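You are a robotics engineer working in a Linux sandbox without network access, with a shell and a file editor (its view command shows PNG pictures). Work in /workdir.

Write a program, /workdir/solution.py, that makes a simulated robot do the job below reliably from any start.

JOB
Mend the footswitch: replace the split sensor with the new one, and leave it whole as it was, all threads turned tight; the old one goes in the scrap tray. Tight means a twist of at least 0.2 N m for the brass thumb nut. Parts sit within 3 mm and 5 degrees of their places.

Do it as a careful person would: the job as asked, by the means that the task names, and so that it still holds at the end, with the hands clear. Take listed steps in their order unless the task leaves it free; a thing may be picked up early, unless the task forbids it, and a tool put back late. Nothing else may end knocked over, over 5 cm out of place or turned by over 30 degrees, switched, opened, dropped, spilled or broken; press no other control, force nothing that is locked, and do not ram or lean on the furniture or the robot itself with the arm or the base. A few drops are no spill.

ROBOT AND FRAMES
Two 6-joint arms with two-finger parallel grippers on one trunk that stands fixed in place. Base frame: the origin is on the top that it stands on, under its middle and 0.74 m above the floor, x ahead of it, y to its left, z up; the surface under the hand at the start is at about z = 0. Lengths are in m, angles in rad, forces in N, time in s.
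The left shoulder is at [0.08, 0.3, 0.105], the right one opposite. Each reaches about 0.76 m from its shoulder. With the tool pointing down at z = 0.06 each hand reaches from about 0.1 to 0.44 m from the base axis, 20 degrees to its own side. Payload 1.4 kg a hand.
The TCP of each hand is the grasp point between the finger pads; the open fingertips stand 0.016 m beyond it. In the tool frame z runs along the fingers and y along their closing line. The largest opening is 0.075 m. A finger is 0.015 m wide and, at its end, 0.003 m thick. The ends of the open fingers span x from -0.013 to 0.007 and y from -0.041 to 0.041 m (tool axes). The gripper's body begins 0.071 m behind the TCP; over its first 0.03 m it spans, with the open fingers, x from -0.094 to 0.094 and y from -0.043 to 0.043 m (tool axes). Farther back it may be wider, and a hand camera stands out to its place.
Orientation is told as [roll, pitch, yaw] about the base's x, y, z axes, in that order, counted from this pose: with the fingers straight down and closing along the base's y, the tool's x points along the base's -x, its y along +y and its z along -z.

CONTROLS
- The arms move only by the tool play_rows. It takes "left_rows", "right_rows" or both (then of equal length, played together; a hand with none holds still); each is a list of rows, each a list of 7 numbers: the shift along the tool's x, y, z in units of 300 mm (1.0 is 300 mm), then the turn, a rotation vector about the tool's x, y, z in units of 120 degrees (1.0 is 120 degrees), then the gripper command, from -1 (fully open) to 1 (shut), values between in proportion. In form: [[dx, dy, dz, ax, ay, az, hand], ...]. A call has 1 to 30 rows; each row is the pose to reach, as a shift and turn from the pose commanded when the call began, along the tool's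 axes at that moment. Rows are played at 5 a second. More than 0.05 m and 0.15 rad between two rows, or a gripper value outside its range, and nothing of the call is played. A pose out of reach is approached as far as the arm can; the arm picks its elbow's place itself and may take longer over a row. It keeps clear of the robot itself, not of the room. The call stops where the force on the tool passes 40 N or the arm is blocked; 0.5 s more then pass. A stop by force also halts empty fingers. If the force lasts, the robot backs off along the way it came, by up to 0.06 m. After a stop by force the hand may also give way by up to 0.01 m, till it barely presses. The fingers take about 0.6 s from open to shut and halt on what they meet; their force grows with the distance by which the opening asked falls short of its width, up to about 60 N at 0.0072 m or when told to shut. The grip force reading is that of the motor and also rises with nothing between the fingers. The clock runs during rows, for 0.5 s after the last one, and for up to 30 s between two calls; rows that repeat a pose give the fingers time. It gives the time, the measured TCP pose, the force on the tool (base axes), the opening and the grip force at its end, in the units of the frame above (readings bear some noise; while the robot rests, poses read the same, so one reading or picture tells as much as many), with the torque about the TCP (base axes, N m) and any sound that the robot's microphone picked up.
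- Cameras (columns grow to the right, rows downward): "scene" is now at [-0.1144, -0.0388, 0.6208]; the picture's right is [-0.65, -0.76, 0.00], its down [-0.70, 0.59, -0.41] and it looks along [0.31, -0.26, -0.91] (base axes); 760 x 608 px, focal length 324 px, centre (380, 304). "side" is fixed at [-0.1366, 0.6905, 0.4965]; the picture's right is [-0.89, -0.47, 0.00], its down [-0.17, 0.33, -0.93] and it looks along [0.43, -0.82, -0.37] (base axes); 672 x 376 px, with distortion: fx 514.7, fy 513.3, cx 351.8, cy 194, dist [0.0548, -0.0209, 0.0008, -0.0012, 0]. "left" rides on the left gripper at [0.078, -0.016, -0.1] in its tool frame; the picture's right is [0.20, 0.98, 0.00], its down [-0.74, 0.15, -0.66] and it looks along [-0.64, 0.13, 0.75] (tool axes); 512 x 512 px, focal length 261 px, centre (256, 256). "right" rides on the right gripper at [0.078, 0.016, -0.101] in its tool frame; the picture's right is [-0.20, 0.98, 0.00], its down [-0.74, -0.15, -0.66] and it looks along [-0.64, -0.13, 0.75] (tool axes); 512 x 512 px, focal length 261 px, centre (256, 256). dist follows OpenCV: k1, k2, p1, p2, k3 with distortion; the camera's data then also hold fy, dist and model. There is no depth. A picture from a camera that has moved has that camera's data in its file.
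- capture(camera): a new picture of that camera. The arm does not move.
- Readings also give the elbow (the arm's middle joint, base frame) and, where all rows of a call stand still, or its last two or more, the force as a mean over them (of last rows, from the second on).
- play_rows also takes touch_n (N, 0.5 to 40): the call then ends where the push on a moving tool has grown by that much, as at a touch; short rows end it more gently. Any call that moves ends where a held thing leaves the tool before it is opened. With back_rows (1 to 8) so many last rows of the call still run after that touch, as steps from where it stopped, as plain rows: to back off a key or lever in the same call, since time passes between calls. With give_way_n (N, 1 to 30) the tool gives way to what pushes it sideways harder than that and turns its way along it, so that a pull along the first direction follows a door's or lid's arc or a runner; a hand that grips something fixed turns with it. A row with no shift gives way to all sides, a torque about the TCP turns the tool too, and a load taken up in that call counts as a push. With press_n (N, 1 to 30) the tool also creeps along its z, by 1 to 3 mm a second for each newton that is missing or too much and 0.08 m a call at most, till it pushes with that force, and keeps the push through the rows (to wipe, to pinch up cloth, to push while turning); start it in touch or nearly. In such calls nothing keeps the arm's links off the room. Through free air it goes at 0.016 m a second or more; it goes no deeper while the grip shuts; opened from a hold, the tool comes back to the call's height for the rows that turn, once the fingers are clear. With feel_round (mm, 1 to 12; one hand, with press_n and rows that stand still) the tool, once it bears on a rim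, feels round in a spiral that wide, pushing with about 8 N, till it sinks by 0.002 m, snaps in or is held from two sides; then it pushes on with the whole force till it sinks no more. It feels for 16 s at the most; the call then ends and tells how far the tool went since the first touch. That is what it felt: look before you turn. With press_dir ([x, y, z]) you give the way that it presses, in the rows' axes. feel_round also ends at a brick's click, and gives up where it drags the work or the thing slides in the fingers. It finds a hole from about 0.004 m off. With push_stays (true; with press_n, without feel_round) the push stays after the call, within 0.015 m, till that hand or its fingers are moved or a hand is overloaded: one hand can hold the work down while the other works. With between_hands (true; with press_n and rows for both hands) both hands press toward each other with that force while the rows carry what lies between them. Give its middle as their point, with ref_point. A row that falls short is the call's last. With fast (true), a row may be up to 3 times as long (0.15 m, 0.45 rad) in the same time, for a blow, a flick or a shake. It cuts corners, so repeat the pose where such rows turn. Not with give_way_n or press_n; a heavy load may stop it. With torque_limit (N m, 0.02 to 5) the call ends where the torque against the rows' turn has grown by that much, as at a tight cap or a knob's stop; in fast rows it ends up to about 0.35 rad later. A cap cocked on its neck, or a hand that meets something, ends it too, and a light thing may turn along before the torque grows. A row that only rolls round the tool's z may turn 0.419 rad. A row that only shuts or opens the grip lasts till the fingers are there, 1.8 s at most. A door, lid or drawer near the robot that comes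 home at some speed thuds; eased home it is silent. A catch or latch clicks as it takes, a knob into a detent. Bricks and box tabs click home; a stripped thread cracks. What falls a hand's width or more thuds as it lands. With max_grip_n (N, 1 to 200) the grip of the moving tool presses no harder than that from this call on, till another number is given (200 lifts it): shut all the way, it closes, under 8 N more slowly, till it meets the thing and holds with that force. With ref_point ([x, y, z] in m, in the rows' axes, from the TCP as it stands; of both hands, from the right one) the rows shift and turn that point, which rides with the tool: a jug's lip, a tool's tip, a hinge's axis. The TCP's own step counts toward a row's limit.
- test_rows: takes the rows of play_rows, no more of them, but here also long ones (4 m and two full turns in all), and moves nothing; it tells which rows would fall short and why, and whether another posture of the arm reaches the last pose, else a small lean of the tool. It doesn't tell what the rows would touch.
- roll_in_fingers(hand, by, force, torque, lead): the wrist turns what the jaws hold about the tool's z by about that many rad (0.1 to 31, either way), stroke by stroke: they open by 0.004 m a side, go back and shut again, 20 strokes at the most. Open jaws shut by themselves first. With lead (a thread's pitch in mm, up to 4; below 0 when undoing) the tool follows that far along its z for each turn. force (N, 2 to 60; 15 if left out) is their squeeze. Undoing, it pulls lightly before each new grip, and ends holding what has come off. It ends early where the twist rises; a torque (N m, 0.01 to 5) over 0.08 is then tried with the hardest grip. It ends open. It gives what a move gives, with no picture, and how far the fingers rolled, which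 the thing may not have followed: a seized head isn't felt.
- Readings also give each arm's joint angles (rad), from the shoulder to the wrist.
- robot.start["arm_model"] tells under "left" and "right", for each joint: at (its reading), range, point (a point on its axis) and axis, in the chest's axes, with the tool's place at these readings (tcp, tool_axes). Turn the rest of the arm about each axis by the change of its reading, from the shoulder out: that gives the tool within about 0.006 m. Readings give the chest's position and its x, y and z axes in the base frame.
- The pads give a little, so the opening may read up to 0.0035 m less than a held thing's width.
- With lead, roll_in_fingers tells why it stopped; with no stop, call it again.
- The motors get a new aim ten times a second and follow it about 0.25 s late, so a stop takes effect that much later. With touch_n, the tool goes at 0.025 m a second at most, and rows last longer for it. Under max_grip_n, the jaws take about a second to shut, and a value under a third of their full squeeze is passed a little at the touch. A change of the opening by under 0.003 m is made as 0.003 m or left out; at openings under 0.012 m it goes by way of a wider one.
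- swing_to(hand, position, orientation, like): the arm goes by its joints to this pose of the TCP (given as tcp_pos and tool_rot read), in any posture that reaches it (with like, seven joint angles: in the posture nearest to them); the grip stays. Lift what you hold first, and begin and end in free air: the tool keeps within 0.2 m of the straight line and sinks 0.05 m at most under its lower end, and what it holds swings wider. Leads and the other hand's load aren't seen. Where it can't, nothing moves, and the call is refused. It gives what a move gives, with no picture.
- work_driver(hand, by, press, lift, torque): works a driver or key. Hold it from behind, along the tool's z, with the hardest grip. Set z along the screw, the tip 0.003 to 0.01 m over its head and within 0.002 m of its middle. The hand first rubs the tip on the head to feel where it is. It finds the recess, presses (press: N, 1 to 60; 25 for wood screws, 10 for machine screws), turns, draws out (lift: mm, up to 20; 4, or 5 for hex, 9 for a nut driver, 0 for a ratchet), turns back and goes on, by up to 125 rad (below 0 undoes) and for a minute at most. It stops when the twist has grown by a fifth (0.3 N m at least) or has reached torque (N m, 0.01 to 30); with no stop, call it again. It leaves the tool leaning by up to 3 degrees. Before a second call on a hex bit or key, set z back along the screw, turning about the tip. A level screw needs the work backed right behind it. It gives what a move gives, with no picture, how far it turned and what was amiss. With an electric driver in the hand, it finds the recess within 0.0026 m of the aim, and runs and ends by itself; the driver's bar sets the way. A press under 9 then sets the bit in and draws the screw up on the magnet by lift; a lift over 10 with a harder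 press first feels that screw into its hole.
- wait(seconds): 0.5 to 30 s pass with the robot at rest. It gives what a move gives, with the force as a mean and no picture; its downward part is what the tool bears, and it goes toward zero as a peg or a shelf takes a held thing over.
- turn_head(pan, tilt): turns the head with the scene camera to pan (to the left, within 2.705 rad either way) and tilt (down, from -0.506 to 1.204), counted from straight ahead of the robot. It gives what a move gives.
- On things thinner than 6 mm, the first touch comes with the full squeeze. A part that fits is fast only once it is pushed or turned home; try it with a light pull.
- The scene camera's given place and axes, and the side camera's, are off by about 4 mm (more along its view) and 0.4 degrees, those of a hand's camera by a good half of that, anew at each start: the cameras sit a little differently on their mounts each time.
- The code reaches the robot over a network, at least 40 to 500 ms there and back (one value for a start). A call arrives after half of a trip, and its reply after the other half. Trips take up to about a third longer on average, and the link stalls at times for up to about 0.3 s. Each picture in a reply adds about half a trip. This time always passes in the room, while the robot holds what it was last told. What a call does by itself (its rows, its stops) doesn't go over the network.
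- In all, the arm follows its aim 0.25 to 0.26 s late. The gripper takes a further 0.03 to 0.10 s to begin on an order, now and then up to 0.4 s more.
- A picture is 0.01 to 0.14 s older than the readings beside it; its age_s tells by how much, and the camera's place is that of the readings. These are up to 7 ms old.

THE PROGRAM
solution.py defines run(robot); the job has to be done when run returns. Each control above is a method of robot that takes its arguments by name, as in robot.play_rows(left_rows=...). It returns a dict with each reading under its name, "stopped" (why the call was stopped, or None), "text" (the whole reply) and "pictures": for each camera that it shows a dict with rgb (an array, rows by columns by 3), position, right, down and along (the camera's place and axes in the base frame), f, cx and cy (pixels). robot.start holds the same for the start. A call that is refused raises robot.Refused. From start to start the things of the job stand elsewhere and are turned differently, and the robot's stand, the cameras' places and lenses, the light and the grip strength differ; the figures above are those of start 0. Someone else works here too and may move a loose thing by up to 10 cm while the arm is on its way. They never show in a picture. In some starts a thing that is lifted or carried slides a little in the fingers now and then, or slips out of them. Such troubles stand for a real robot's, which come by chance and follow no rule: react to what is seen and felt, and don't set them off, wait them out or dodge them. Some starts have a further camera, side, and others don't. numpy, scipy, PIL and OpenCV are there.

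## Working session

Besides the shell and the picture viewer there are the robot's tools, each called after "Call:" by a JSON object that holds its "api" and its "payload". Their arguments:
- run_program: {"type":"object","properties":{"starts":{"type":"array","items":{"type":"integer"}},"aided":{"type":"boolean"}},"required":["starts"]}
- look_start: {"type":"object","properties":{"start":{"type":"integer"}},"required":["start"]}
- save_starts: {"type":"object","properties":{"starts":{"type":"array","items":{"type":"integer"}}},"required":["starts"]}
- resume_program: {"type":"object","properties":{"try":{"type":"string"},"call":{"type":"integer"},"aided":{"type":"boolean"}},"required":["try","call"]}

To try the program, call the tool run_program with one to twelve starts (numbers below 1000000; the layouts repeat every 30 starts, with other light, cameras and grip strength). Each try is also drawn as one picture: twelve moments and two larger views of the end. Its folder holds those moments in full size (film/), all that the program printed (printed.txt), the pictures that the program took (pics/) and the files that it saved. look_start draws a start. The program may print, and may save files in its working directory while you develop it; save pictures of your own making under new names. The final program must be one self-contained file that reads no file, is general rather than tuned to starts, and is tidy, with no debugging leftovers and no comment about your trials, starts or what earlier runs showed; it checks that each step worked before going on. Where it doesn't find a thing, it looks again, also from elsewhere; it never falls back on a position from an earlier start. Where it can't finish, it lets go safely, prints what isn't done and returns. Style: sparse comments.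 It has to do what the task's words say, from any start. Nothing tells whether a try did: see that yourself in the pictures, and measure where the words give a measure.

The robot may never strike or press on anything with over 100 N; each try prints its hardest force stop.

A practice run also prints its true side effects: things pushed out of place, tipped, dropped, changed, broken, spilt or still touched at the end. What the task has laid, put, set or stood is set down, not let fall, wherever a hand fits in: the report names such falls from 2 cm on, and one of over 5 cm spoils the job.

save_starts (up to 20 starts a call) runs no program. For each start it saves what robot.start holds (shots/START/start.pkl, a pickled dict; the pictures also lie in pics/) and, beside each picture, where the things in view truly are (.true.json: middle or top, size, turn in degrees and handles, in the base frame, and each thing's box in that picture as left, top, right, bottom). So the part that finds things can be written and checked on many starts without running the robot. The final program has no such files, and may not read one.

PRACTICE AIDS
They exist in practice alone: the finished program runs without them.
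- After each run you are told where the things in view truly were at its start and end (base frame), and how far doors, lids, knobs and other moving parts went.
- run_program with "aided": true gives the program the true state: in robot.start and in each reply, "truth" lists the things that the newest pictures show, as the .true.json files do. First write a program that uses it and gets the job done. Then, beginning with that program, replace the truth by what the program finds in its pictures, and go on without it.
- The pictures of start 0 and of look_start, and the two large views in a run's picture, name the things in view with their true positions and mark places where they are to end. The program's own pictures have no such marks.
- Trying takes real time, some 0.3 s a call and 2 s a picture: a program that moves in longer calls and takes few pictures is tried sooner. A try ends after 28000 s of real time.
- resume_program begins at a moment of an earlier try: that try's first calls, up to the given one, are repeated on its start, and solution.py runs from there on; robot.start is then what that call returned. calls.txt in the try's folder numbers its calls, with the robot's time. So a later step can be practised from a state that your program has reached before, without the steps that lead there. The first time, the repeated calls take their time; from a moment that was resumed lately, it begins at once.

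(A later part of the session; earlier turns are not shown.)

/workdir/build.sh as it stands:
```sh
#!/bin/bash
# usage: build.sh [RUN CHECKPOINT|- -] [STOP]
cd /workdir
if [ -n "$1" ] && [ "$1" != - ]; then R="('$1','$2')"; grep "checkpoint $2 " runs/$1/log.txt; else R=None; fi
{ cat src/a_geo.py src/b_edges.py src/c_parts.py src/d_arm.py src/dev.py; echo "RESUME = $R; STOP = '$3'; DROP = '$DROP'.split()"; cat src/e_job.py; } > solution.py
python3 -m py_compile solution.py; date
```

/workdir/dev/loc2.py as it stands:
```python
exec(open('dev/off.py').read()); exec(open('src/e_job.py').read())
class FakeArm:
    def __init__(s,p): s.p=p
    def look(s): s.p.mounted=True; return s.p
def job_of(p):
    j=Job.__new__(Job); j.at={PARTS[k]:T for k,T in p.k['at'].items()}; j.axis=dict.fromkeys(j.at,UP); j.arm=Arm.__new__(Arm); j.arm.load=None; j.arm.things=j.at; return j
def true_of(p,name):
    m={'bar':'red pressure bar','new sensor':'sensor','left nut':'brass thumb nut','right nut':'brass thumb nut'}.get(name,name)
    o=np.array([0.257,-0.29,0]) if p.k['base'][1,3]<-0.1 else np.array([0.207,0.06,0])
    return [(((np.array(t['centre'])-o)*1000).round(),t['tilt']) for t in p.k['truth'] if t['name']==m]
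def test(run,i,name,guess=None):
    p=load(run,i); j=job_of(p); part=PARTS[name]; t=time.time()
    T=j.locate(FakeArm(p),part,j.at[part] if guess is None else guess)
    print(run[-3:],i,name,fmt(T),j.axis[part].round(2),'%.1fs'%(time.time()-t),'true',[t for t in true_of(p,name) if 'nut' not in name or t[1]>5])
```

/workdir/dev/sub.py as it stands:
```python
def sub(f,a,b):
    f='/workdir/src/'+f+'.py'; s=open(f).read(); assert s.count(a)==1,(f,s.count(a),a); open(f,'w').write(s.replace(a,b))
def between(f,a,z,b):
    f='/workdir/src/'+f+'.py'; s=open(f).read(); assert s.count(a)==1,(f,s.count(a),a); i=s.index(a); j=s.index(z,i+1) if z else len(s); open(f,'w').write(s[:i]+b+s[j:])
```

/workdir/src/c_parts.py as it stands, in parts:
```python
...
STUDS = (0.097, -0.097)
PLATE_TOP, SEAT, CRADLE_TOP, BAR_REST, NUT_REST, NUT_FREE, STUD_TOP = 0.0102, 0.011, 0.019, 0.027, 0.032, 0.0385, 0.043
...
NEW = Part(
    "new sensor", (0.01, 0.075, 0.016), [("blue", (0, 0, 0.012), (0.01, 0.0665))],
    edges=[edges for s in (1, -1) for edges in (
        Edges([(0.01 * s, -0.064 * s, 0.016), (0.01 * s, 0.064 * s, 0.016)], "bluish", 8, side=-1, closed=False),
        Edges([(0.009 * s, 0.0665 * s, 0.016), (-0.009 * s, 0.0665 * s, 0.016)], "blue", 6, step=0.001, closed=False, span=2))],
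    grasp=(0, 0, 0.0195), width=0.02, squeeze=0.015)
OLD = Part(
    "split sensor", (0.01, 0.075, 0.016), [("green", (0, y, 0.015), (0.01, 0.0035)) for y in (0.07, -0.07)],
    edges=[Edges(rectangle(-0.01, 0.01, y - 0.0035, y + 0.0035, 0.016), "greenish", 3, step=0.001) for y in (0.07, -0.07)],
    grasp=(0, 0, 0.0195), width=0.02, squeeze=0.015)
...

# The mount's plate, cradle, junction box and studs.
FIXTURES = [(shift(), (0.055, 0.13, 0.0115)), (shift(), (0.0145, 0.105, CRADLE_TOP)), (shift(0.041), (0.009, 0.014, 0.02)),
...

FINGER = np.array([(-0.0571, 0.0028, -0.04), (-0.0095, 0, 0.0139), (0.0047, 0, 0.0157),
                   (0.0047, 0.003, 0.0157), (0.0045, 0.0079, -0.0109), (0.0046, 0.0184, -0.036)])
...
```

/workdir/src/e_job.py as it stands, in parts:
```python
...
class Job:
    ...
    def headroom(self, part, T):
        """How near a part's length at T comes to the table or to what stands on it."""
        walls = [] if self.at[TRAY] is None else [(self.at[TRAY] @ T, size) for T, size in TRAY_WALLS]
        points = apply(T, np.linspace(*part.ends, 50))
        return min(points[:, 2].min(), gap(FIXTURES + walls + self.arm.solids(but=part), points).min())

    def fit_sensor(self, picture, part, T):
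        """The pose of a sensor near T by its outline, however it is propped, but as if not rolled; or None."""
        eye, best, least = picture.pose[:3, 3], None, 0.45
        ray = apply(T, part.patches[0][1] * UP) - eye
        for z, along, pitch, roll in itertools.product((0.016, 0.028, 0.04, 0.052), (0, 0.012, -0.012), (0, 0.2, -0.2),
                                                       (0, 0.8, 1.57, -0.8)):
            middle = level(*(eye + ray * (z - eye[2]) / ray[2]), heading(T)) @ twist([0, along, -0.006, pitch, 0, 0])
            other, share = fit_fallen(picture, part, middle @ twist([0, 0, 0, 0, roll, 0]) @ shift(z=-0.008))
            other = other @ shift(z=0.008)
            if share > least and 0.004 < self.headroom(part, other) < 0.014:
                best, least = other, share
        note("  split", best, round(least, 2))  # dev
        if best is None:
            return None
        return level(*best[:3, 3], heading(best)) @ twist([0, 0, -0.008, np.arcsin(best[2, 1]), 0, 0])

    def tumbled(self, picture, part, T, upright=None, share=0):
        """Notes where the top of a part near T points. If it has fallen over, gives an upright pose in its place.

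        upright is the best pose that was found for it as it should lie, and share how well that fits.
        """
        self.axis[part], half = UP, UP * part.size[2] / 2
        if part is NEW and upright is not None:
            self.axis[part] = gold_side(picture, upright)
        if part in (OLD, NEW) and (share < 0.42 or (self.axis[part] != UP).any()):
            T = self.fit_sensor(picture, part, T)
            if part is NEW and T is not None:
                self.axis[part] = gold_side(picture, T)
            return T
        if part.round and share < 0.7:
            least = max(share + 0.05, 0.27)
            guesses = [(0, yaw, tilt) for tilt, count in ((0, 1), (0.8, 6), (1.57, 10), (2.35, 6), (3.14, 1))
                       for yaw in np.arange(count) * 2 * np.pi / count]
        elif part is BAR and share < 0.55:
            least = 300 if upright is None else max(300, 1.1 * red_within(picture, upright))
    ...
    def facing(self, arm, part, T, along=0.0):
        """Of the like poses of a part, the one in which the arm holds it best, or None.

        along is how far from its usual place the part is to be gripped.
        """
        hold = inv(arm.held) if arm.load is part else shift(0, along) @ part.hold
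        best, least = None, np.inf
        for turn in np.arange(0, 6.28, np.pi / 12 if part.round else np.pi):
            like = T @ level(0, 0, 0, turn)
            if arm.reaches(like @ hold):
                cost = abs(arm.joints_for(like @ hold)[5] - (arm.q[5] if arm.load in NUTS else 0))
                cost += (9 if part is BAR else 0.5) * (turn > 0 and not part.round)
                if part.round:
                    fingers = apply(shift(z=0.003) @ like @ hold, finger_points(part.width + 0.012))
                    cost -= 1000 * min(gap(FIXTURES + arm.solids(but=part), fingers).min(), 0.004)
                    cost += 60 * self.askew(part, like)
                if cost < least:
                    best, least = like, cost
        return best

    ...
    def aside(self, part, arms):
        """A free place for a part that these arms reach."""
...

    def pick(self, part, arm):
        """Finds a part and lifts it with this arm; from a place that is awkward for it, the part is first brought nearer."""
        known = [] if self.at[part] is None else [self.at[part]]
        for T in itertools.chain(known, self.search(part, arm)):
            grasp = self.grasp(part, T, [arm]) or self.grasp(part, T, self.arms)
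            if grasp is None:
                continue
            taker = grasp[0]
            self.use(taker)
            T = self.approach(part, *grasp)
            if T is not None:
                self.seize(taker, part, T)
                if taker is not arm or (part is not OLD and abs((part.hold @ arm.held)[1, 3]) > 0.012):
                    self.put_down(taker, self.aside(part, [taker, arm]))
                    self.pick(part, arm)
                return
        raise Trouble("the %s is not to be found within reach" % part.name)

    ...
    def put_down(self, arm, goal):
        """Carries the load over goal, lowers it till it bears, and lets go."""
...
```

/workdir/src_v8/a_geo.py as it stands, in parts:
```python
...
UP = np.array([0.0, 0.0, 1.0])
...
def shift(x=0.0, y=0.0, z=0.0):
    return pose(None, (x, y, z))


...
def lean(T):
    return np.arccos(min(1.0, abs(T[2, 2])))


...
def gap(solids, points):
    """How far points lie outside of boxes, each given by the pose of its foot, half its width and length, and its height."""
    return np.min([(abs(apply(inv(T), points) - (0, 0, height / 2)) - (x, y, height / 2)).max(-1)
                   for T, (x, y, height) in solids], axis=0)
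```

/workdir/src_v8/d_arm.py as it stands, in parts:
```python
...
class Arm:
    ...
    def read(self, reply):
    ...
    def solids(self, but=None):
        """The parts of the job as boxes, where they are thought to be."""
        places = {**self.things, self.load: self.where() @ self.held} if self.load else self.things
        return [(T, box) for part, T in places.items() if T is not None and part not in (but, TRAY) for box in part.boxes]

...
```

View /tmp/m.png

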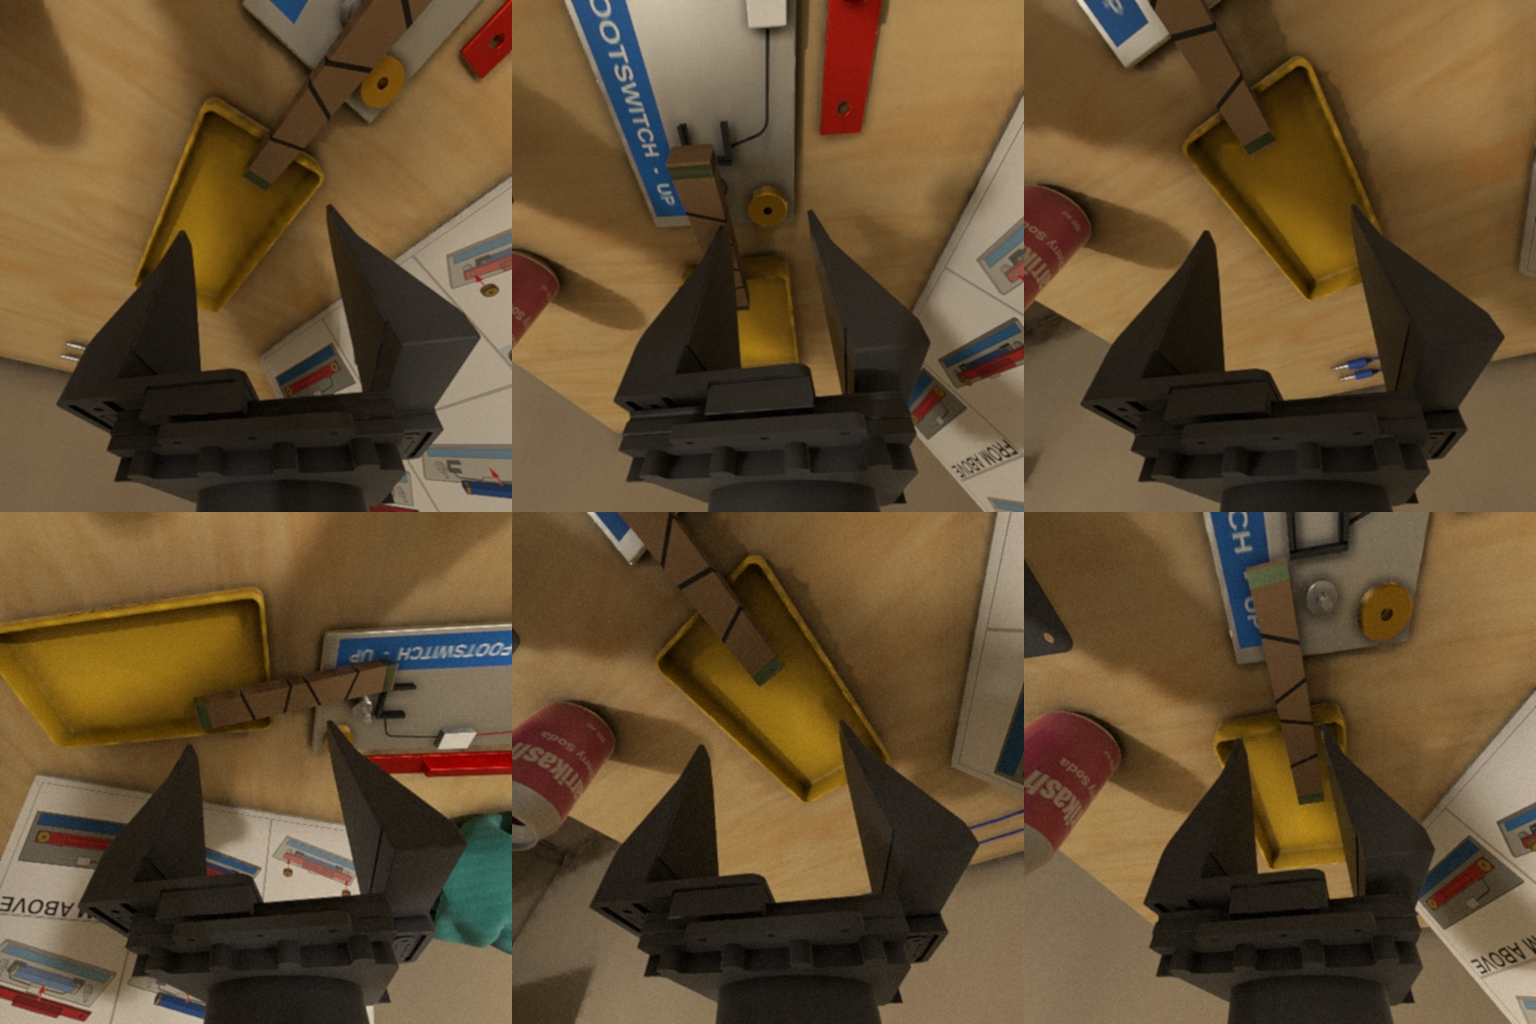

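```bash
cd /workdir && python3 - <<'E'
exec(open('/workdir/dev/sub.py').read())
sub('e_job','''        if part in (OLD, NEW) and (share < 0.42 or (self.axis[part] != UP).any()):
            T = self.fit_sensor(picture, part, T)
''','''        if part in (OLD, NEW):
            if share > 0.35 and (self.axis[part] == UP).all() and -0.002 < self.headroom(part, upright @ shift(*half)) < 0.02:
                return None
            T = self.fit_sensor(picture, part, T)
''')
E
./build.sh - -; python3 dev/senbench.py old 034_start106 034_start119 034_start113 '035_*' > /tmp/old.txt 2>&1 & python3 dev/senbench.py new '035_*' > /tmp/old2.txt 2>&1; wait; cat /tmp/old.txt /tmp/old2.txt | grep "split"; cat /tmp/old.txt /tmp/old2.txt | wc -l
```

```text
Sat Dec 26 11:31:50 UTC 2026
034 106 54 spl [-17.2 -149.0 27.9|9.6 0.0 14.4] err [3. 4. 3.] tilt 11 axis [0. 0. 1.] split 0.46
034 106 57 spl None err None tilt 11 axis [0. 0. 1.] split 0.45
034 106 58 spl None err None tilt 11 axis [0. 0. 1.] split 0.45
034 106 59 spl [-20.5 -153.6 25.0|-9.8 0.0 4.9] err [-1.  2. -0.] tilt 11 axis [0. 0. 1.] split 0.55
034 119 54 spl None err None tilt 99 axis [0. 0. 1.] split 0.45
034 119 55 spl [11.1 -135.4 37.9|-8.7 0.0 -8.4] err [-4. -3. 12.] tilt 99 axis [0. 0. 1.] split 0.76
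034 119 57 spl [15.8 -131.6 26.4|-5.2 0.0 -7.2] err [1. 0. 0.] tilt 99 axis [0. 0. 1.] split 0.73
034 119 58 spl [-6.2 -202.2 24.1|11.1 0.0 -1.9] err [-21. -73.  -2.] tilt 99 axis [0. 0. 1.] split 0.58
034 119 59 spl None err None tilt 99 axis [0. 0. 1.] split 0.45
034 119 60 spl [17.5 -130.4 24.0|-4.4 0.0 -6.3] err [ 3.  1. -2.] tilt 99 axis [0. 0. 1.] split 0.63
105
```

```bash
cd /workdir && cat /tmp/old.txt /tmp/old2.txt | grep -v "tilt 0"; cat /tmp/old2.txt | awk '{print}' | sed 's/.*gold//' | tr -d '[]' | awk '{m=$1<$2?$1:$2; print m}' | sort -n | head -3
```

```text
034 106 52 spl [-20.5 -159.1 26.1|-0.9 -0.0 7.6] err [ 1. -4.  1.] tilt 11 axis [0. 0. 1.]
034 106 53 spl [-15.6 -161.0 14.2|-0.3 -0.1 6.4] err [  4.  -7. -11.] tilt 11 axis [0. 0. 1.]
034 106 54 spl [-17.2 -149.0 27.9|9.6 0.0 14.4] err [3. 4. 3.] tilt 11 axis [0. 0. 1.] split 0.46
034 106 55 spl [-20.0 -153.2 11.9|0.7 -0.1 4.8] err [ -0.   1. -13.] tilt 11 axis [0. 0. 1.]
034 106 56 spl [-20.6 -152.0 35.4|-2.0 0.1 4.7] err [-1.  2. 10.] tilt 11 axis [0. 0. 1.]
034 106 57 spl None err None tilt 11 axis [0. 0. 1.] split 0.45
034 106 58 spl None err None tilt 11 axis [0. 0. 1.] split 0.45
034 106 59 spl [-20.5 -153.6 25.0|-9.8 0.0 4.9] err [-1.  2. -0.] tilt 11 axis [0. 0. 1.] split 0.55
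034 106 60 spl [-31.6 -154.3 0.0|-0.0 0.0 5.8] err [-12.  -0. -25.] tilt 11 axis [0. 0. 1.]
034 106 61 spl [-20.8 -153.8 17.4|-2.4 0.0 4.3] err [-1.  1. -8.] tilt 11 axis [0. 0. 1.]
034 106 62 spl [-20.0 -152.9 13.6|0.5 -0.0 4.8] err [ -0.   1. -11.] tilt 11 axis [0. 0. 1.]
034 119 54 spl None err None tilt 99 axis [0. 0. 1.] split 0.45
034 119 55 spl [11.1 -135.4 37.9|-8.7 0.0 -8.4] err [-4. -3. 12.] tilt 99 axis [0. 0. 1.] split 0.76
034 119 56 spl [18.0 -133.5 29.6|-6.4 0.0 -10.4] err [ 3. -2.  4.] tilt 99 axis [0. 0. 1.]
034 119 57 spl [15.8 -131.6 26.4|-5.2 0.0 -7.2] err [1. 0. 0.] tilt 99 axis [0. 0. 1.] split 0.73
034 119 58 spl [-6.2 -202.2 24.1|11.1 0.0 -1.9] err [-21. -73.  -2.] tilt 99 axis [0. 0. 1.] split 0.58
034 119 59 spl None err None tilt 99 axis [0. 0. 1.] split 0.45
034 119 60 spl [17.5 -130.4 24.0|-4.4 0.0 -6.3] err [ 3.  1. -2.] tilt 99 axis [0. 0. 1.] split 0.63
034 119 61 spl [21.7 -119.5 11.0|-0.0 0.0 -10.7] err [  7.  11. -15.] tilt 99 axis [0. 0. 1.]
2.5
3.
3.
```

```bash
cd /workdir && python3 - <<'E'
exec(open('/workdir/dev/sub.py').read())
sub('e_job','share > 0.35 and (self.axis[part] == UP).all() and -0.002 < self','share > 0.42 and (self.axis[part] == UP).all() and 0.002 < self')
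sub('e_job','0.004 < self.headroom(part, other) < 0.014','0.004 < self.headroom(part, other) < 0.016')
sub('e_job','gap(FIXTURES + walls + self.arm.solids(but=part), points)','gap(FIXTURES + walls + self.arm.solids(but=part), points)')
sub('e_job','gap(FIXTURES + arm.solids(but=part), fingers)','gap([CRADLE, *FIXTURES, *arm.solids(but=part)], fingers)')
between('c_parts',"# The mount's plate",'FINGER =','''CRADLE = (shift(), (0.0145, 0.105, CRADLE_TOP))
# The mount's plate, junction box and studs.
FIXTURES = [(shift(), (0.055, 0.13, 0.0115)), (shift(0.041), (0.009, 0.014, 0.02)),
            *[(shift(0, y), (0.003, 0.003, STUD_TOP)) for y in STUDS]]

''')
E
./build.sh - -; python3 dev/senbench.py old '034_*' '035_*' > /tmp/old.txt 2>&1 & python3 dev/senbench.py new '035_*' > /tmp/old2.txt 2>&1; wait; cat /tmp/old.txt /tmp/old2.txt | grep "split\|tilt [1-9]"; cat /tmp/old.txt /tmp/old2.txt | wc -l
```

```text
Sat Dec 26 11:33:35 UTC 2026
034 106 52 spl [-21.8 -151.9 27.1|-10.7 0.0 9.1] err [-0.  5.  2.] tilt 11 axis [0. 0. 1.] split 0.72
034 106 53 spl [-19.9 -150.1 25.9|-9.8 0.0 5.4] err [-0.  5.  1.] tilt 11 axis [0. 0. 1.] split 0.62
034 106 54 spl [-17.2 -149.0 27.9|9.6 0.0 14.4] err [3. 4. 3.] tilt 11 axis [0. 0. 1.] split 0.46
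034 106 55 spl [-20.1 -152.3 26.6|-9.3 0.0 4.9] err [-0.  3.  1.] tilt 11 axis [0. 0. 1.] split 0.71
034 106 56 spl [-20.6 -152.0 35.4|-2.0 0.1 4.7] err [-1.  2. 10.] tilt 11 axis [0. 0. 1.]
034 106 57 spl None err None tilt 11 axis [0. 0. 1.] split 0.45
034 106 58 spl None err None tilt 11 axis [0. 0. 1.] split 0.45
034 106 59 spl [-20.5 -153.6 25.0|-9.8 0.0 4.9] err [-1.  2. -0.] tilt 11 axis [0. 0. 1.] split 0.55
034 106 60 spl [-27.2 -154.7 37.7|10.7 0.0 7.2] err [-7. -2. 13.] tilt 11 axis [0. 0. 1.] split 0.62
034 106 61 spl [-19.6 -161.8 27.6|-9.5 -0.0 5.1] err [ 0. -6.  3.] tilt 11 axis [0. 0. 1.] split 0.65
034 106 62 spl [-20.0 -153.3 26.6|-9.2 0.0 5.0] err [-0.  2.  1.] tilt 11 axis [0. 0. 1.] split 0.77
034 119 54 spl None err None tilt 99 axis [0. 0. 1.] split 0.45
034 119 55 spl [11.1 -135.4 37.9|-8.7 0.0 -8.4] err [-4. -3. 12.] tilt 99 axis [0. 0. 1.] split 0.76
034 119 56 spl [18.0 -133.5 29.6|-6.4 0.0 -10.4] err [ 3. -2.  4.] tilt 99 axis [0. 0. 1.]
034 119 57 spl [15.8 -131.6 26.4|-5.2 0.0 -7.2] err [1. 0. 0.] tilt 99 axis [0. 0. 1.] split 0.73
034 119 58 spl [-6.2 -202.2 24.1|11.1 0.0 -1.9] err [-21. -73.  -2.] tilt 99 axis [0. 0. 1.] split 0.58
034 119 59 spl None err None tilt 99 axis [0. 0. 1.] split 0.45
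034 119 60 spl [17.5 -130.4 24.0|-4.4 0.0 -6.3] err [ 3.  1. -2.] tilt 99 axis [0. 0. 1.] split 0.63
034 119 61 spl [15.3 -133.5 25.8|-7.3 0.0 -7.9] err [ 0. -2. -0.] tilt 99 axis [0. 0. 1.] split 0.76
034 122 52 spl [4.2 -129.6 37.2|10.7 0.0 0.7] err [ 1. -1.  0.] tilt 11 axis [0. 0. 1.] split 0.65
034 122 53 spl [4.9 -119.9 37.3|10.4 0.0 0.9] err [2. 9. 0.] tilt 11 axis [0. 0. 1.] split 0.62
034 122 54 spl [3.2 -128.2 40.3|10.2 0.0 0.4] err [0. 0. 3.] tilt 11 axis [0. 0. 1.] split 0.55
034 122 55 spl [-7.8 -129.5 11.0|0.0 -0.0 7.2] err [-11.   1. -26.] tilt 11 axis [0. 0. 1.] split 0.45
034 122 56 spl [1.8 -128.8 38.8|10.8 0.0 0.3] err [-1. -0.  2.] tilt 11 axis [0. 0. 1.] split 0.74
034 122 57 spl [11.5 -142.7 14.1|1.4 0.1 -1.6] err [  9. -13. -23.] tilt 11 axis [0. 0. 1.] split 0.45
034 122 58 spl None err None tilt 11 axis [0. 0. 1.] split 0.45
034 122 59 spl [4.9 -129.6 36.2|9.8 0.0 -0.1] err [ 2. -1. -1.] tilt 11 axis [0. 0. 1.] split 0.53
034 122 60 spl [2.7 -135.4 38.7|11.3 0.0 0.5] err [-0. -7.  1.] tilt 11 axis [0. 0. 1.] split 0.6
034 122 61 spl [3.3 -128.5 38.7|12.2 0.0 0.5] err [ 0. -0.  2.] tilt 11 axis [0. 0. 1.] split 0.6
034 122 62 spl [3.5 -116.8 40.8|11.5 -0.0 0.7] err [ 0. 12.  4.] tilt 11 axis [0. 0. 1.] split 0.54
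034 144 50 spl [9.4 -140.8 24.9|-9.6 -0.0 -8.2] err [ 1.  1. -3.] tilt 54 axis [0. 0. 1.] split 0.66
034 144 51 spl [10.4 -141.8 24.5|-8.8 0.0 -8.8] err [ 2. -1. -4.] tilt 54 axis [0. 0. 1.] split 0.63
034 144 52 spl [3.3 -137.6 40.0|-8.6 0.0 -9.0] err [-5.  4. 12.] tilt 54 axis [0. 0. 1.] split 0.77
034 144 53 spl [9.4 -140.7 25.6|-8.9 0.0 -8.6] err [ 1.  1. -2.] tilt 54 axis [0. 0. 1.] split 0.53
034 144 54 spl None err None tilt 54 axis [0. 0. 1.] split 0.45
034 144 55 spl [6.4 -172.1 28.3|8.7 0.0 -1.9] err [ -3. -33.   0.] tilt 54 axis [0. 0. 1.] split 0.63
034 144 56 spl None err None tilt 54 axis [0. 0. 1.] split 0.45
034 144 57 spl [8.7 -139.0 28.5|-7.9 0.0 -9.1] err [-0.  2.  0.] tilt 54 axis [0. 0. 1.] split 0.69
129
```

```bash
cd /workdir && python3 - <<'E'
exec(open('/workdir/dev/sub.py').read())
sub('e_job','''    def pick(self, part, arm):
        """Finds a part and lifts it with this arm; from a place that is awkward for it, the part is first brought nearer."""''','''    def pick(self, part, arm, again=False):
        """Finds a part and lifts it with this arm. One that lies far off or propped is first laid flat nearby."""''')
sub('e_job','''                if taker is not arm or (part is not OLD and abs((part.hold @ arm.held)[1, 3]) > 0.012):
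                    self.put_down(taker, self.aside(part, [taker, arm]))
                    self.pick(part, arm)
''','''                askew = abs((part.hold @ taker.held)[1, 3]) > 0.012 or lean(T) > 0.03
                if taker is not arm or (askew and part is not OLD and not again):
                    self.put_down(taker, self.aside(part, [taker, arm]))
                    self.pick(part, arm, again=True)
''')
E
DROP="sensor" ./build.sh - -; cp -r src src_v9
```

```text
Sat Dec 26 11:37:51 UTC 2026
```

Call:
{"api": "run_program", "payload": {"starts": [106,113,119,122,144,131,108,129], "aided": true}}

```text
start 106: the program ran to its end; ended at 653 s after 391 calls; force stops 0; side effects: none; picture: runs/036_start106/film.png
truly, at the start (base frame, m): sensor middle [0.281, 0.02, 0.008], turned 62.0 degrees; red pressure bar middle [0.257, -0.29, 0.037], turned -90.0 degrees; brass thumb nut middle [0.257, -0.193, 0.039], turned -90.0 degrees; brass thumb nut middle [0.257, -0.387, 0.039], turned -90.0 degrees; split sensor middle [0.257, -0.29, 0.019], turned -90.0 degrees; scrap tray top [0.23, -0.562, 0.004], turned -86.0 degrees; yellow lead middle [0.344, 0.29, 0.003]; red lead middle [0.344, 0.36, 0.003]; green lead middle [0.344, 0.22, 0.003]; sensor mount middle [0.257, -0.29, 0.022], turned -90.0 degrees; teal t-shirt middle [0.53, -0.166, 0.046], its own corners (two of the hem, then the upper outer ends) [[0.629, -0.209, 0.002], [0.597, -0.19, 0.002], [0.627, -0.127, 0.031], [0.626, -0.14, 0.004]], the middle of its top edge [0.472, -0.145, 0.079], 13% lying open; yellow jack plug middle [0.217, 0.312, 0.007], turned -96.0 degrees; yellow jack plug middle [0.217, 0.268, 0.007], turned -114.0 degrees; red jack plug middle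 [0.217, 0.338, 0.007], turned -95.0 degrees; green jack plug middle [0.217, 0.242, 0.007], turned -111.0 degrees; red jack plug middle [0.217, 0.382, 0.007], turned -95.0 degrees
truly, at the end (base frame, m): sensor middle [0.256, -0.29, 0.019], turned 90.0 degrees; red pressure bar middle [0.256, -0.29, 0.037], turned -90.0 degrees; brass thumb nut middle [0.256, -0.193, 0.039], turned -136.0 degrees; brass thumb nut middle [0.256, -0.387, 0.039], turned -107.0 degrees; split sensor middle [0.229, -0.559, 0.012], turned -86.0 degrees; scrap tray top [0.23, -0.562, 0.004], turned -87.0 degrees; yellow lead middle [0.344, 0.29, 0.003]; red lead middle [0.344, 0.36, 0.003]; sensor mount middle [0.256, -0.29, 0.022], turned -90.0 degrees; green lead middle [0.344, 0.22, 0.003]; yellow jack plug middle [0.217, 0.312, 0.007], turned -96.0 degrees; yellow jack plug middle [0.217, 0.268, 0.007], turned -114.0 degrees; red jack plug middle [0.217, 0.338, 0.007], turned -95.0 degrees; green jack plug middle [0.217, 0.242, 0.007], turned -111.0 degrees; red jack plug middle [0.217, 0.382, 0.007], turned -95.0 degrees; green jack plug middle [0.217, 0.198, 0.007], turned -101.0 degrees
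MISHAP the split sensor slipped out
MISHAP the new sensor slipped out

start 113: the program ran to its end; ended at 709 s after 394 calls; force stops 0; side effects: none; picture: runs/036_start113/film.png
truly, at the start (base frame, m): sensor middle [0.211, 0.354, 0.008], turned 16.0 degrees; red pressure bar middle [0.207, 0.06, 0.037], turned -90.0 degrees; brass thumb nut middle [0.207, 0.157, 0.039], turned -90.0 degrees; brass thumb nut middle [0.207, -0.037, 0.039], turned -90.0 degrees; split sensor middle [0.207, 0.06, 0.019], turned -90.0 degrees; scrap tray top [0.21, -0.224, 0.004], turned -78.0 degrees; footswitch leaflet middle [0.496, -0.238, 0.133], turned -91.0 degrees; teal t-shirt middle [0.48, 0.184, 0.046], its own corners (two of the hem, then the upper outer ends) [[0.579, 0.141, 0.002], [0.547, 0.16, 0.002], [0.577, 0.223, 0.031], [0.576, 0.21, 0.004]], the middle of its top edge [0.422, 0.205, 0.079], 13% lying open; scrap tray middle [0.21, -0.224, 0.014], turned -78.0 degrees; blue lead middle [0.294, -0.545, 0.003]; green lead middle [0.294, 0.57, 0.003]; sensor mount middle [0.207, 0.06, 0.022], turned -90.0 degrees; blue jack plug middle [0.167, -0.523, 0.007], turned 94.0 degrees; green jack plug middle [0.167, 0.548, 0.007], turned -101.0 degrees; blue jack plug middle [0.167, -0.567, 0.007], turned -94.0 degrees; yellow lead middle [0.294, 0.64, 0.003]
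truly, at the end (base frame, m): sensor middle [0.207, 0.06, 0.019], turned -90.0 degrees; red pressure bar middle [0.206, 0.06, 0.037], turned -90.0 degrees; brass thumb nut middle [0.206, 0.157, 0.039], turned -65.0 degrees; brass thumb nut middle [0.207, -0.037, 0.039], turned -138.0 degrees; split sensor middle [0.212, -0.231, 0.012], turned -77.0 degrees; scrap tray top [0.21, -0.224, 0.004], turned -78.0 degrees; scrap tray middle [0.21, -0.224, 0.014], turned -78.0 degrees; blue lead middle [0.294, -0.545, 0.003]; blue jack plug middle [0.167, -0.523, 0.007], turned 94.0 degrees; green jack plug middle [0.167, 0.548, 0.007], turned -101.0 degrees; green lead middle [0.294, 0.57, 0.003]; blue jack plug middle [0.167, -0.567, 0.007], turned -94.0 degrees; footswitch leaflet middle [0.496, -0.238, 0.133], turned -91.0 degrees; green jack plug middle [0.167, 0.592, 0.007], turned -111.0 degrees; yellow jack plug middle [0.167, 0.618, 0.007], turned -114.0 degrees; yellow lead middle [0.294, 0.64, 0.003]
MISHAP the split sensor slipped out
MISHAP the left arm was stopped
MISHAP the new sensor slipped out

start 119: the program ran to its end; ended at 868 s after 411 calls; force stops 0; side effects: none; picture: runs/036_start119/film.png
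truly, at the start (base frame, m): sensor middle [0.201, 0.369, 0.008], turned -118.0 degrees; red pressure bar middle [0.207, 0.06, 0.037], turned -90.0 degrees; brass thumb nut middle [0.207, 0.157, 0.039], turned -90.0 degrees; brass thumb nut middle [0.207, -0.037, 0.039], turned -90.0 degrees; split sensor middle [0.207, 0.06, 0.019], turned -90.0 degrees; scrap tray top [0.198, -0.218, 0.004], turned -94.0 degrees; teal t-shirt middle [0.48, 0.184, 0.046], its own corners (two of the hem, then the upper outer ends) [[0.579, 0.141, 0.002], [0.547, 0.16, 0.002], [0.577, 0.223, 0.031], [0.576, 0.21, 0.004]], the middle of its top edge [0.422, 0.205, 0.079], 13% lying open; scrap tray middle [0.198, -0.218, 0.014], turned -94.0 degrees; footswitch leaflet middle [0.439, -0.166, 0.133], turned -99.0 degrees; blue lead middle [0.294, -0.545, 0.003]; blue jack plug middle [0.167, -0.523, 0.007], turned 94.0 degrees; green lead middle [0.294, 0.57, 0.003]; blue jack plug middle [0.167, -0.567, 0.007], turned -94.0 degrees; sensor mount middle [0.207, 0.06, 0.022], turned -90.0 degrees; green jack plug middle [0.167, 0.548, 0.007], turned -101.0 degrees; empty drink can middle [0.002, -0.12, 0.058], turned -15.0 degrees
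truly, at the end (base frame, m): sensor middle [0.207, 0.061, 0.019], turned 90.0 degrees; red pressure bar middle [0.206, 0.061, 0.037], turned -90.0 degrees; brass thumb nut middle [0.207, 0.157, 0.039], turned -70.0 degrees; brass thumb nut middle [0.207, -0.037, 0.039], turned 104.0 degrees; split sensor middle [0.21, -0.205, 0.012], turned 96.0 degrees; scrap tray top [0.198, -0.217, 0.004], turned -94.0 degrees; scrap tray middle [0.198, -0.217, 0.014], turned -94.0 degrees; blue lead middle [0.294, -0.545, 0.003]; blue jack plug middle [0.167, -0.523, 0.007], turned 94.0 degrees; footswitch leaflet middle [0.439, -0.166, 0.133], turned -99.0 degrees; green lead middle [0.294, 0.57, 0.003]; green jack plug middle [0.167, 0.548, 0.007], turned -101.0 degrees; blue jack plug middle [0.167, -0.567, 0.007], turned -94.0 degrees; green jack plug middle [0.167, 0.592, 0.007], turned -111.0 degrees; teal t-shirt middle [0.48, 0.184, 0.046], its own corners (two of the hem, then the upper outer ends) [[0.579, 0.141, 0.002], [0.547, 0.16, 0.002], [0.577, 0.223, 0.031], [0.576, 0.21, 0.004]], the middle of its top edge [0.422, 0.205, 0.079], 13% lying open; yellow jack plug middle [0.167, 0.618, 0.007], turned -114.0 degrees
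MISHAP the split sensor slipped out
MISHAP the new sensor slipped out
MISHAP the new sensor had fallen over

start 122: the program ran to its end; ended at 667 s after 395 calls; force stops 0; side effects: none; picture: runs/036_start122/film.png
truly, at the start (base frame, m): sensor middle [0.241, -0.002, 0.008], turned -120.0 degrees; red pressure bar middle [0.257, -0.29, 0.037], turned -90.0 degrees; brass thumb nut middle [0.257, -0.193, 0.039], turned -90.0 degrees; brass thumb nut middle [0.257, -0.387, 0.039], turned -90.0 degrees; split sensor middle [0.257, -0.29, 0.019], turned -90.0 degrees; scrap tray top [0.265, -0.565, 0.004], turned -85.0 degrees; yellow lead middle [0.344, 0.29, 0.003]; red lead middle [0.344, 0.36, 0.003]; green lead middle [0.344, 0.22, 0.003]; sensor mount middle [0.257, -0.29, 0.022], turned -90.0 degrees; teal t-shirt middle [0.53, -0.166, 0.046], its own corners (two of the hem, then the upper outer ends) [[0.629, -0.209, 0.002], [0.597, -0.19, 0.002], [0.627, -0.127, 0.031], [0.626, -0.14, 0.004]], the middle of its top edge [0.472, -0.145, 0.079], 13% lying open; yellow jack plug middle [0.217, 0.312, 0.007], turned -96.0 degrees; yellow jack plug middle [0.217, 0.268, 0.007], turned -114.0 degrees; red jack plug middle [0.217, 0.338, 0.007], turned -95.0 degrees; green jack plug middle [0.217, 0.242, 0.007], turned -111.0 degrees; red jack plug middle [0.217, 0.382, 0.007], turned -95.0 degrees
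truly, at the end (base frame, m): sensor middle [0.256, -0.29, 0.019], turned -90.0 degrees; red pressure bar middle [0.256, -0.29, 0.037], turned -90.0 degrees; brass thumb nut middle [0.256, -0.193, 0.039], turned -32.0 degrees; brass thumb nut middle [0.257, -0.387, 0.039], turned -108.0 degrees; split sensor middle [0.264, -0.571, 0.012], turned -86.0 degrees; scrap tray top [0.264, -0.565, 0.004], turned -85.0 degrees; yellow lead middle [0.344, 0.29, 0.003]; red lead middle [0.344, 0.36, 0.003]; sensor mount middle [0.257, -0.29, 0.022], turned -90.0 degrees; green lead middle [0.344, 0.22, 0.003]; yellow jack plug middle [0.217, 0.312, 0.007], turned -96.0 degrees; yellow jack plug middle [0.217, 0.268, 0.007], turned -114.0 degrees; red jack plug middle [0.217, 0.338, 0.007], turned -95.0 degrees; green jack plug middle [0.217, 0.242, 0.007], turned -111.0 degrees; red jack plug middle [0.217, 0.382, 0.007], turned -95.0 degrees; green jack plug middle [0.217, 0.198, 0.007], turned -101.0 degrees
MISHAP the split sensor slipped out
MISHAP the new sensor slipped out
MISHAP the left nut slipped out
MISHAP the left nut slipped out
MISHAP the left nut had fallen over

start 144: the program ran to its end; ended at 788 s after 429 calls; force stops 0; side effects: none; picture: runs/036_start144/film.png
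truly, at the start (base frame, m): sensor middle [0.234, -0.023, 0.008], turned -29.0 degrees; red pressure bar middle [0.257, -0.34, 0.037], turned -90.0 degrees; brass thumb nut middle [0.257, -0.243, 0.039], turned -90.0 degrees; brass thumb nut middle [0.257, -0.437, 0.039], turned -90.0 degrees; split sensor middle [0.257, -0.34, 0.019], turned -90.0 degrees; scrap tray top [0.259, -0.617, 0.004], turned -102.0 degrees; red lead middle [0.344, 0.31, 0.003]; yellow lead middle [0.344, 0.24, 0.003]; teal t-shirt middle [0.53, -0.216, 0.046], its own corners (two of the hem, then the upper outer ends) [[0.629, -0.259, 0.002], [0.597, -0.24, 0.002], [0.627, -0.177, 0.031], [0.626, -0.19, 0.004]], the middle of its top edge [0.472, -0.195, 0.079], 13% lying open; green lead middle [0.344, 0.17, 0.003]; sensor mount middle [0.257, -0.34, 0.022], turned -90.0 degrees; red jack plug middle [0.217, 0.288, 0.007], turned -95.0 degrees; yellow jack plug middle [0.217, 0.262, 0.007], turned -96.0 degrees; red jack plug middle [0.217, 0.332, 0.007], turned -95.0 degrees; yellow jack plug middle [0.217, 0.218, 0.007], turned -114.0 degrees; green jack plug middle [0.217, 0.192, 0.007], turned -111.0 degrees
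truly, at the end (base frame, m): sensor middle [0.256, -0.34, 0.019], turned -90.0 degrees; red pressure bar middle [0.256, -0.339, 0.037], turned -90.0 degrees; brass thumb nut middle [0.256, -0.243, 0.039], turned -143.0 degrees; brass thumb nut middle [0.256, -0.437, 0.039], turned -158.0 degrees; split sensor middle [0.265, -0.618, 0.014], turned -105.0 degrees; scrap tray top [0.262, -0.619, 0.004], turned -107.0 degrees; sensor mount middle [0.256, -0.34, 0.022], turned -90.0 degrees; red lead middle [0.344, 0.31, 0.003]; yellow lead middle [0.344, 0.24, 0.003]; green lead middle [0.344, 0.17, 0.003]; red jack plug middle [0.217, 0.288, 0.007], turned -95.0 degrees; yellow jack plug middle [0.217, 0.262, 0.007], turned -96.0 degrees; red jack plug middle [0.217, 0.332, 0.007], turned -95.0 degrees; yellow jack plug middle [0.217, 0.218, 0.007], turned -114.0 degrees; green jack plug middle [0.217, 0.192, 0.007], turned -111.0 degrees; green jack plug middle [0.217, 0.148, 0.007], turned -101.0 degrees
MISHAP the split sensor slipped out
MISHAP the new sensor slipped out
MISHAP the bar slipped out
MISHAP the bar slipped out
MISHAP the fingers missed the right nut

start 131: the program ran to its end; ended at 1475 s after 476 calls; force stops 0; side effects: none; picture: runs/036_start131/film.png
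truly, at the start (base frame, m): sensor middle [0.224, 0.315, 0.008], turned 4.0 degrees; red pressure bar middle [0.207, 0.06, 0.037], turned -90.0 degrees; brass thumb nut middle [0.207, 0.157, 0.039], turned -90.0 degrees; brass thumb nut middle [0.207, -0.037, 0.039], turned -90.0 degrees; split sensor middle [0.207, 0.06, 0.019], turned -90.0 degrees; scrap tray top [0.204, -0.206, 0.004], turned -97.0 degrees; teal t-shirt middle [0.48, 0.184, 0.046], its own corners (two of the hem, then the upper outer ends) [[0.579, 0.141, 0.002], [0.547, 0.16, 0.002], [0.577, 0.223, 0.031], [0.576, 0.21, 0.004]], the middle of its top edge [0.422, 0.205, 0.079], 13% lying open; scrap tray middle [0.204, -0.206, 0.014], turned -97.0 degrees; footswitch leaflet middle [0.423, -0.142, 0.133], turned -88.0 degrees; blue lead middle [0.294, -0.545, 0.003]; blue jack plug middle [0.167, -0.523, 0.007], turned 94.0 degrees; green lead middle [0.294, 0.57, 0.003]; blue jack plug middle [0.167, -0.567, 0.007], turned -94.0 degrees; sensor mount middle [0.207, 0.06, 0.022], turned -90.0 degrees; green jack plug middle [0.167, 0.548, 0.007], turned -101.0 degrees; empty drink can middle [0.002, -0.12, 0.058], turned -15.0 degrees
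truly, at the end (base frame, m): sensor middle [0.224, 0.315, 0.008], turned 4.0 degrees; red pressure bar middle [0.289, 0.102, 0.01], turned -90.0 degrees; brass thumb nut middle [0.242, 0.172, 0.02], turned -10.0 degrees; brass thumb nut middle [0.281, -0.045, 0.02], turned 19.0 degrees; split sensor middle [0.255, -0.05, 0.031], turned -103.0 degrees; scrap tray top [0.2, -0.208, 0.004], turned -95.0 degrees; scrap tray middle [0.2, -0.208, 0.014], turned -95.0 degrees; blue lead middle [0.294, -0.545, 0.003]; blue jack plug middle [0.167, -0.523, 0.007], turned 94.0 degrees; green lead middle [0.294, 0.57, 0.003]; footswitch leaflet middle [0.423, -0.142, 0.133], turned -88.0 degrees; blue jack plug middle [0.167, -0.567, 0.007], turned -94.0 degrees; yellow lead middle [0.294, 0.64, 0.003]; teal t-shirt middle [0.48, 0.184, 0.046], its own corners (two of the hem, then the upper outer ends) [[0.579, 0.141, 0.002], [0.547, 0.16, 0.002], [0.577, 0.223, 0.031], [0.576, 0.21, 0.004]], the middle of its top edge [0.422, 0.205, 0.079], 13% lying open; sensor mount middle [0.225, 0.057, 0.023], turned -81.0 degrees; empty drink can middle [0.002, -0.12, 0.058], turned -15.0 degrees
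MISHAP the split sensor slipped out
MISHAP the split sensor does not come free
MISHAP the split sensor does not come free
MISHAP the fingers missed the split sensor
MISHAP the split sensor does not come free
MISHAP the split sensor does not come free
MISHAP the split sensor does not come free
MISHAP the split sensor does not come free
Stopped: the split sensor does not come free. Not done: scrap the split sensor; fit the new sensor; put back the bar; put back and tighten the left nut; put back and tighten the right nut.

start 108: the program ran to its end; ended at 1094 s after 316 calls; force stops 0; side effects: none; picture: runs/036_start108/film.png
truly, at the start (base frame, m): sensor middle [0.249, 0.412, 0.008], turned 37.0 degrees; red pressure bar middle [0.207, 0.06, 0.037], turned -90.0 degrees; brass thumb nut middle [0.207, 0.157, 0.039], turned -90.0 degrees; brass thumb nut middle [0.207, -0.037, 0.039], turned -90.0 degrees; split sensor middle [0.207, 0.06, 0.019], turned -90.0 degrees; scrap tray top [0.204, -0.195, 0.004], turned -88.0 degrees; footswitch leaflet middle [0.433, -0.245, 0.133], turned -75.0 degrees; teal t-shirt middle [0.48, 0.184, 0.046], its own corners (two of the hem, then the upper outer ends) [[0.579, 0.141, 0.002], [0.547, 0.16, 0.002], [0.577, 0.223, 0.031], [0.576, 0.21, 0.004]], the middle of its top edge [0.422, 0.205, 0.079], 13% lying open; scrap tray middle [0.204, -0.195, 0.014], turned -88.0 degrees; blue lead middle [0.294, -0.545, 0.003]; blue jack plug middle [0.167, -0.523, 0.007], turned 94.0 degrees; green lead middle [0.294, 0.57, 0.003]; sensor mount middle [0.207, 0.06, 0.022], turned -90.0 degrees; blue jack plug middle [0.167, -0.567, 0.007], turned -94.0 degrees; green jack plug middle [0.167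, 0.548, 0.007], turned -101.0 degrees; empty drink can middle [0.002, -0.12, 0.058], turned -15.0 degrees
truly, at the end (base frame, m): sensor middle [0.249, 0.412, 0.008], turned 37.0 degrees; red pressure bar middle [0.291, 0.101, 0.01], turned -90.0 degrees; brass thumb nut middle [0.243, 0.172, 0.018], turned -24.0 degrees; brass thumb nut middle [0.243, -0.048, 0.018], turned -115.0 degrees; split sensor middle [0.208, 0.036, 0.035], turned -90.0 degrees; scrap tray top [0.204, -0.195, 0.004], turned -88.0 degrees; footswitch leaflet middle [0.433, -0.245, 0.133], turned -75.0 degrees; blue jack plug middle [0.167, -0.523, 0.007], turned 94.0 degrees; blue lead middle [0.294, -0.545, 0.003]; scrap tray middle [0.204, -0.195, 0.014], turned -88.0 degrees; green lead middle [0.294, 0.57, 0.003]; green jack plug middle [0.167, 0.548, 0.007], turned -101.0 degrees; blue jack plug middle [0.167, -0.567, 0.007], turned -94.0 degrees; green jack plug middle [0.167, 0.592, 0.007], turned -111.0 degrees; teal t-shirt middle [0.48, 0.184, 0.046], its own corners (two of the hem, then the upper outer ends) [[0.579, 0.141, 0.002], [0.547, 0.16, 0.002], [0.577, 0.223, 0.031], [0.576, 0.21, 0.004]], the middle of its top edge [0.422, 0.205, 0.079], 13% lying open; yellow jack plug middle [0.167, 0.618, 0.007], turned -114.0 degrees
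MISHAP the split sensor slipped out
MISHAP the split sensor is out of reach
MISHAP the split sensor is out of reach
MISHAP the split sensor is out of reach
MISHAP the split sensor is out of reach
MISHAP the split sensor is out of reach
MISHAP the split sensor is out of reach
MISHAP the split sensor is out of reach
Stopped: the split sensor is out of reach. Not done: scrap the split sensor; fit the new sensor; put back the bar; put back and tighten the left nut; put back and tighten the right nut.

start 129: the program ran to its end; ended at 746 s after 334 calls; force stops 0; side effects: none; picture: runs/036_start129/film.png
truly, at the start (base frame, m): sensor middle [0.262, -0.104, 0.008], turned -94.0 degrees; red pressure bar middle [0.257, -0.34, 0.037], turned -90.0 degrees; brass thumb nut middle [0.257, -0.243, 0.039], turned -90.0 degrees; brass thumb nut middle [0.257, -0.437, 0.039], turned -90.0 degrees; split sensor middle [0.257, -0.34, 0.019], turned -90.0 degrees; scrap tray top [0.213, -0.596, 0.004], turned -80.0 degrees; red lead middle [0.344, 0.31, 0.003]; yellow lead middle [0.344, 0.24, 0.003]; teal t-shirt middle [0.53, -0.216, 0.046], its own corners (two of the hem, then the upper outer ends) [[0.629, -0.259, 0.002], [0.597, -0.24, 0.002], [0.627, -0.177, 0.031], [0.626, -0.19, 0.004]], the middle of its top edge [0.472, -0.195, 0.079], 13% lying open; green lead middle [0.344, 0.17, 0.003]; sensor mount middle [0.257, -0.34, 0.022], turned -90.0 degrees; red jack plug middle [0.217, 0.288, 0.007], turned -95.0 degrees; yellow jack plug middle [0.217, 0.262, 0.007], turned -96.0 degrees; red jack plug middle [0.217, 0.332, 0.007], turned -95.0 degrees; yellow jack plug middle [0.217, 0.218, 0.007], turned -114.0 degrees; green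 jack plug middle [0.217, 0.192, 0.007], turned -111.0 degrees
truly, at the end (base frame, m): sensor middle [0.366, -0.041, 0.008], turned -90.0 degrees; red pressure bar middle [0.337, -0.3, 0.01], turned -90.0 degrees; brass thumb nut middle [0.293, -0.23, 0.018], turned -86.0 degrees; brass thumb nut middle [0.292, -0.451, 0.018], turned -95.0 degrees; split sensor middle [0.205, -0.597, 0.012], turned -78.0 degrees; scrap tray top [0.207, -0.599, 0.004], turned -77.0 degrees; sensor mount middle [0.257, -0.34, 0.022], turned -90.0 degrees; red lead middle [0.344, 0.31, 0.003]; yellow lead middle [0.344, 0.24, 0.003]; green lead middle [0.344, 0.17, 0.003]; red jack plug middle [0.217, 0.288, 0.007], turned -95.0 degrees; yellow jack plug middle [0.217, 0.262, 0.007], turned -96.0 degrees; red jack plug middle [0.217, 0.332, 0.007], turned -95.0 degrees; yellow jack plug middle [0.217, 0.218, 0.007], turned -114.0 degrees; green jack plug middle [0.217, 0.192, 0.007], turned -111.0 degrees; green jack plug middle [0.217, 0.148, 0.007], turned -101.0 degrees
MISHAP the split sensor slipped out
MISHAP the split sensor is not in the tray
MISHAP the new sensor slipped out
MISHAP the new sensor had fallen over
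MISHAP the new sensor had fallen over
MISHAP the new sensor had fallen over
MISHAP the new sensor had fallen over
MISHAP the new sensor had fallen over
MISHAP the new sensor slipped out
MISHAP the new sensor had fallen over
Stopped: the new sensor had fallen over. Not done: fit the new sensor; put back the bar; put back and tighten the left nut; put back and tighten the right nut.
```

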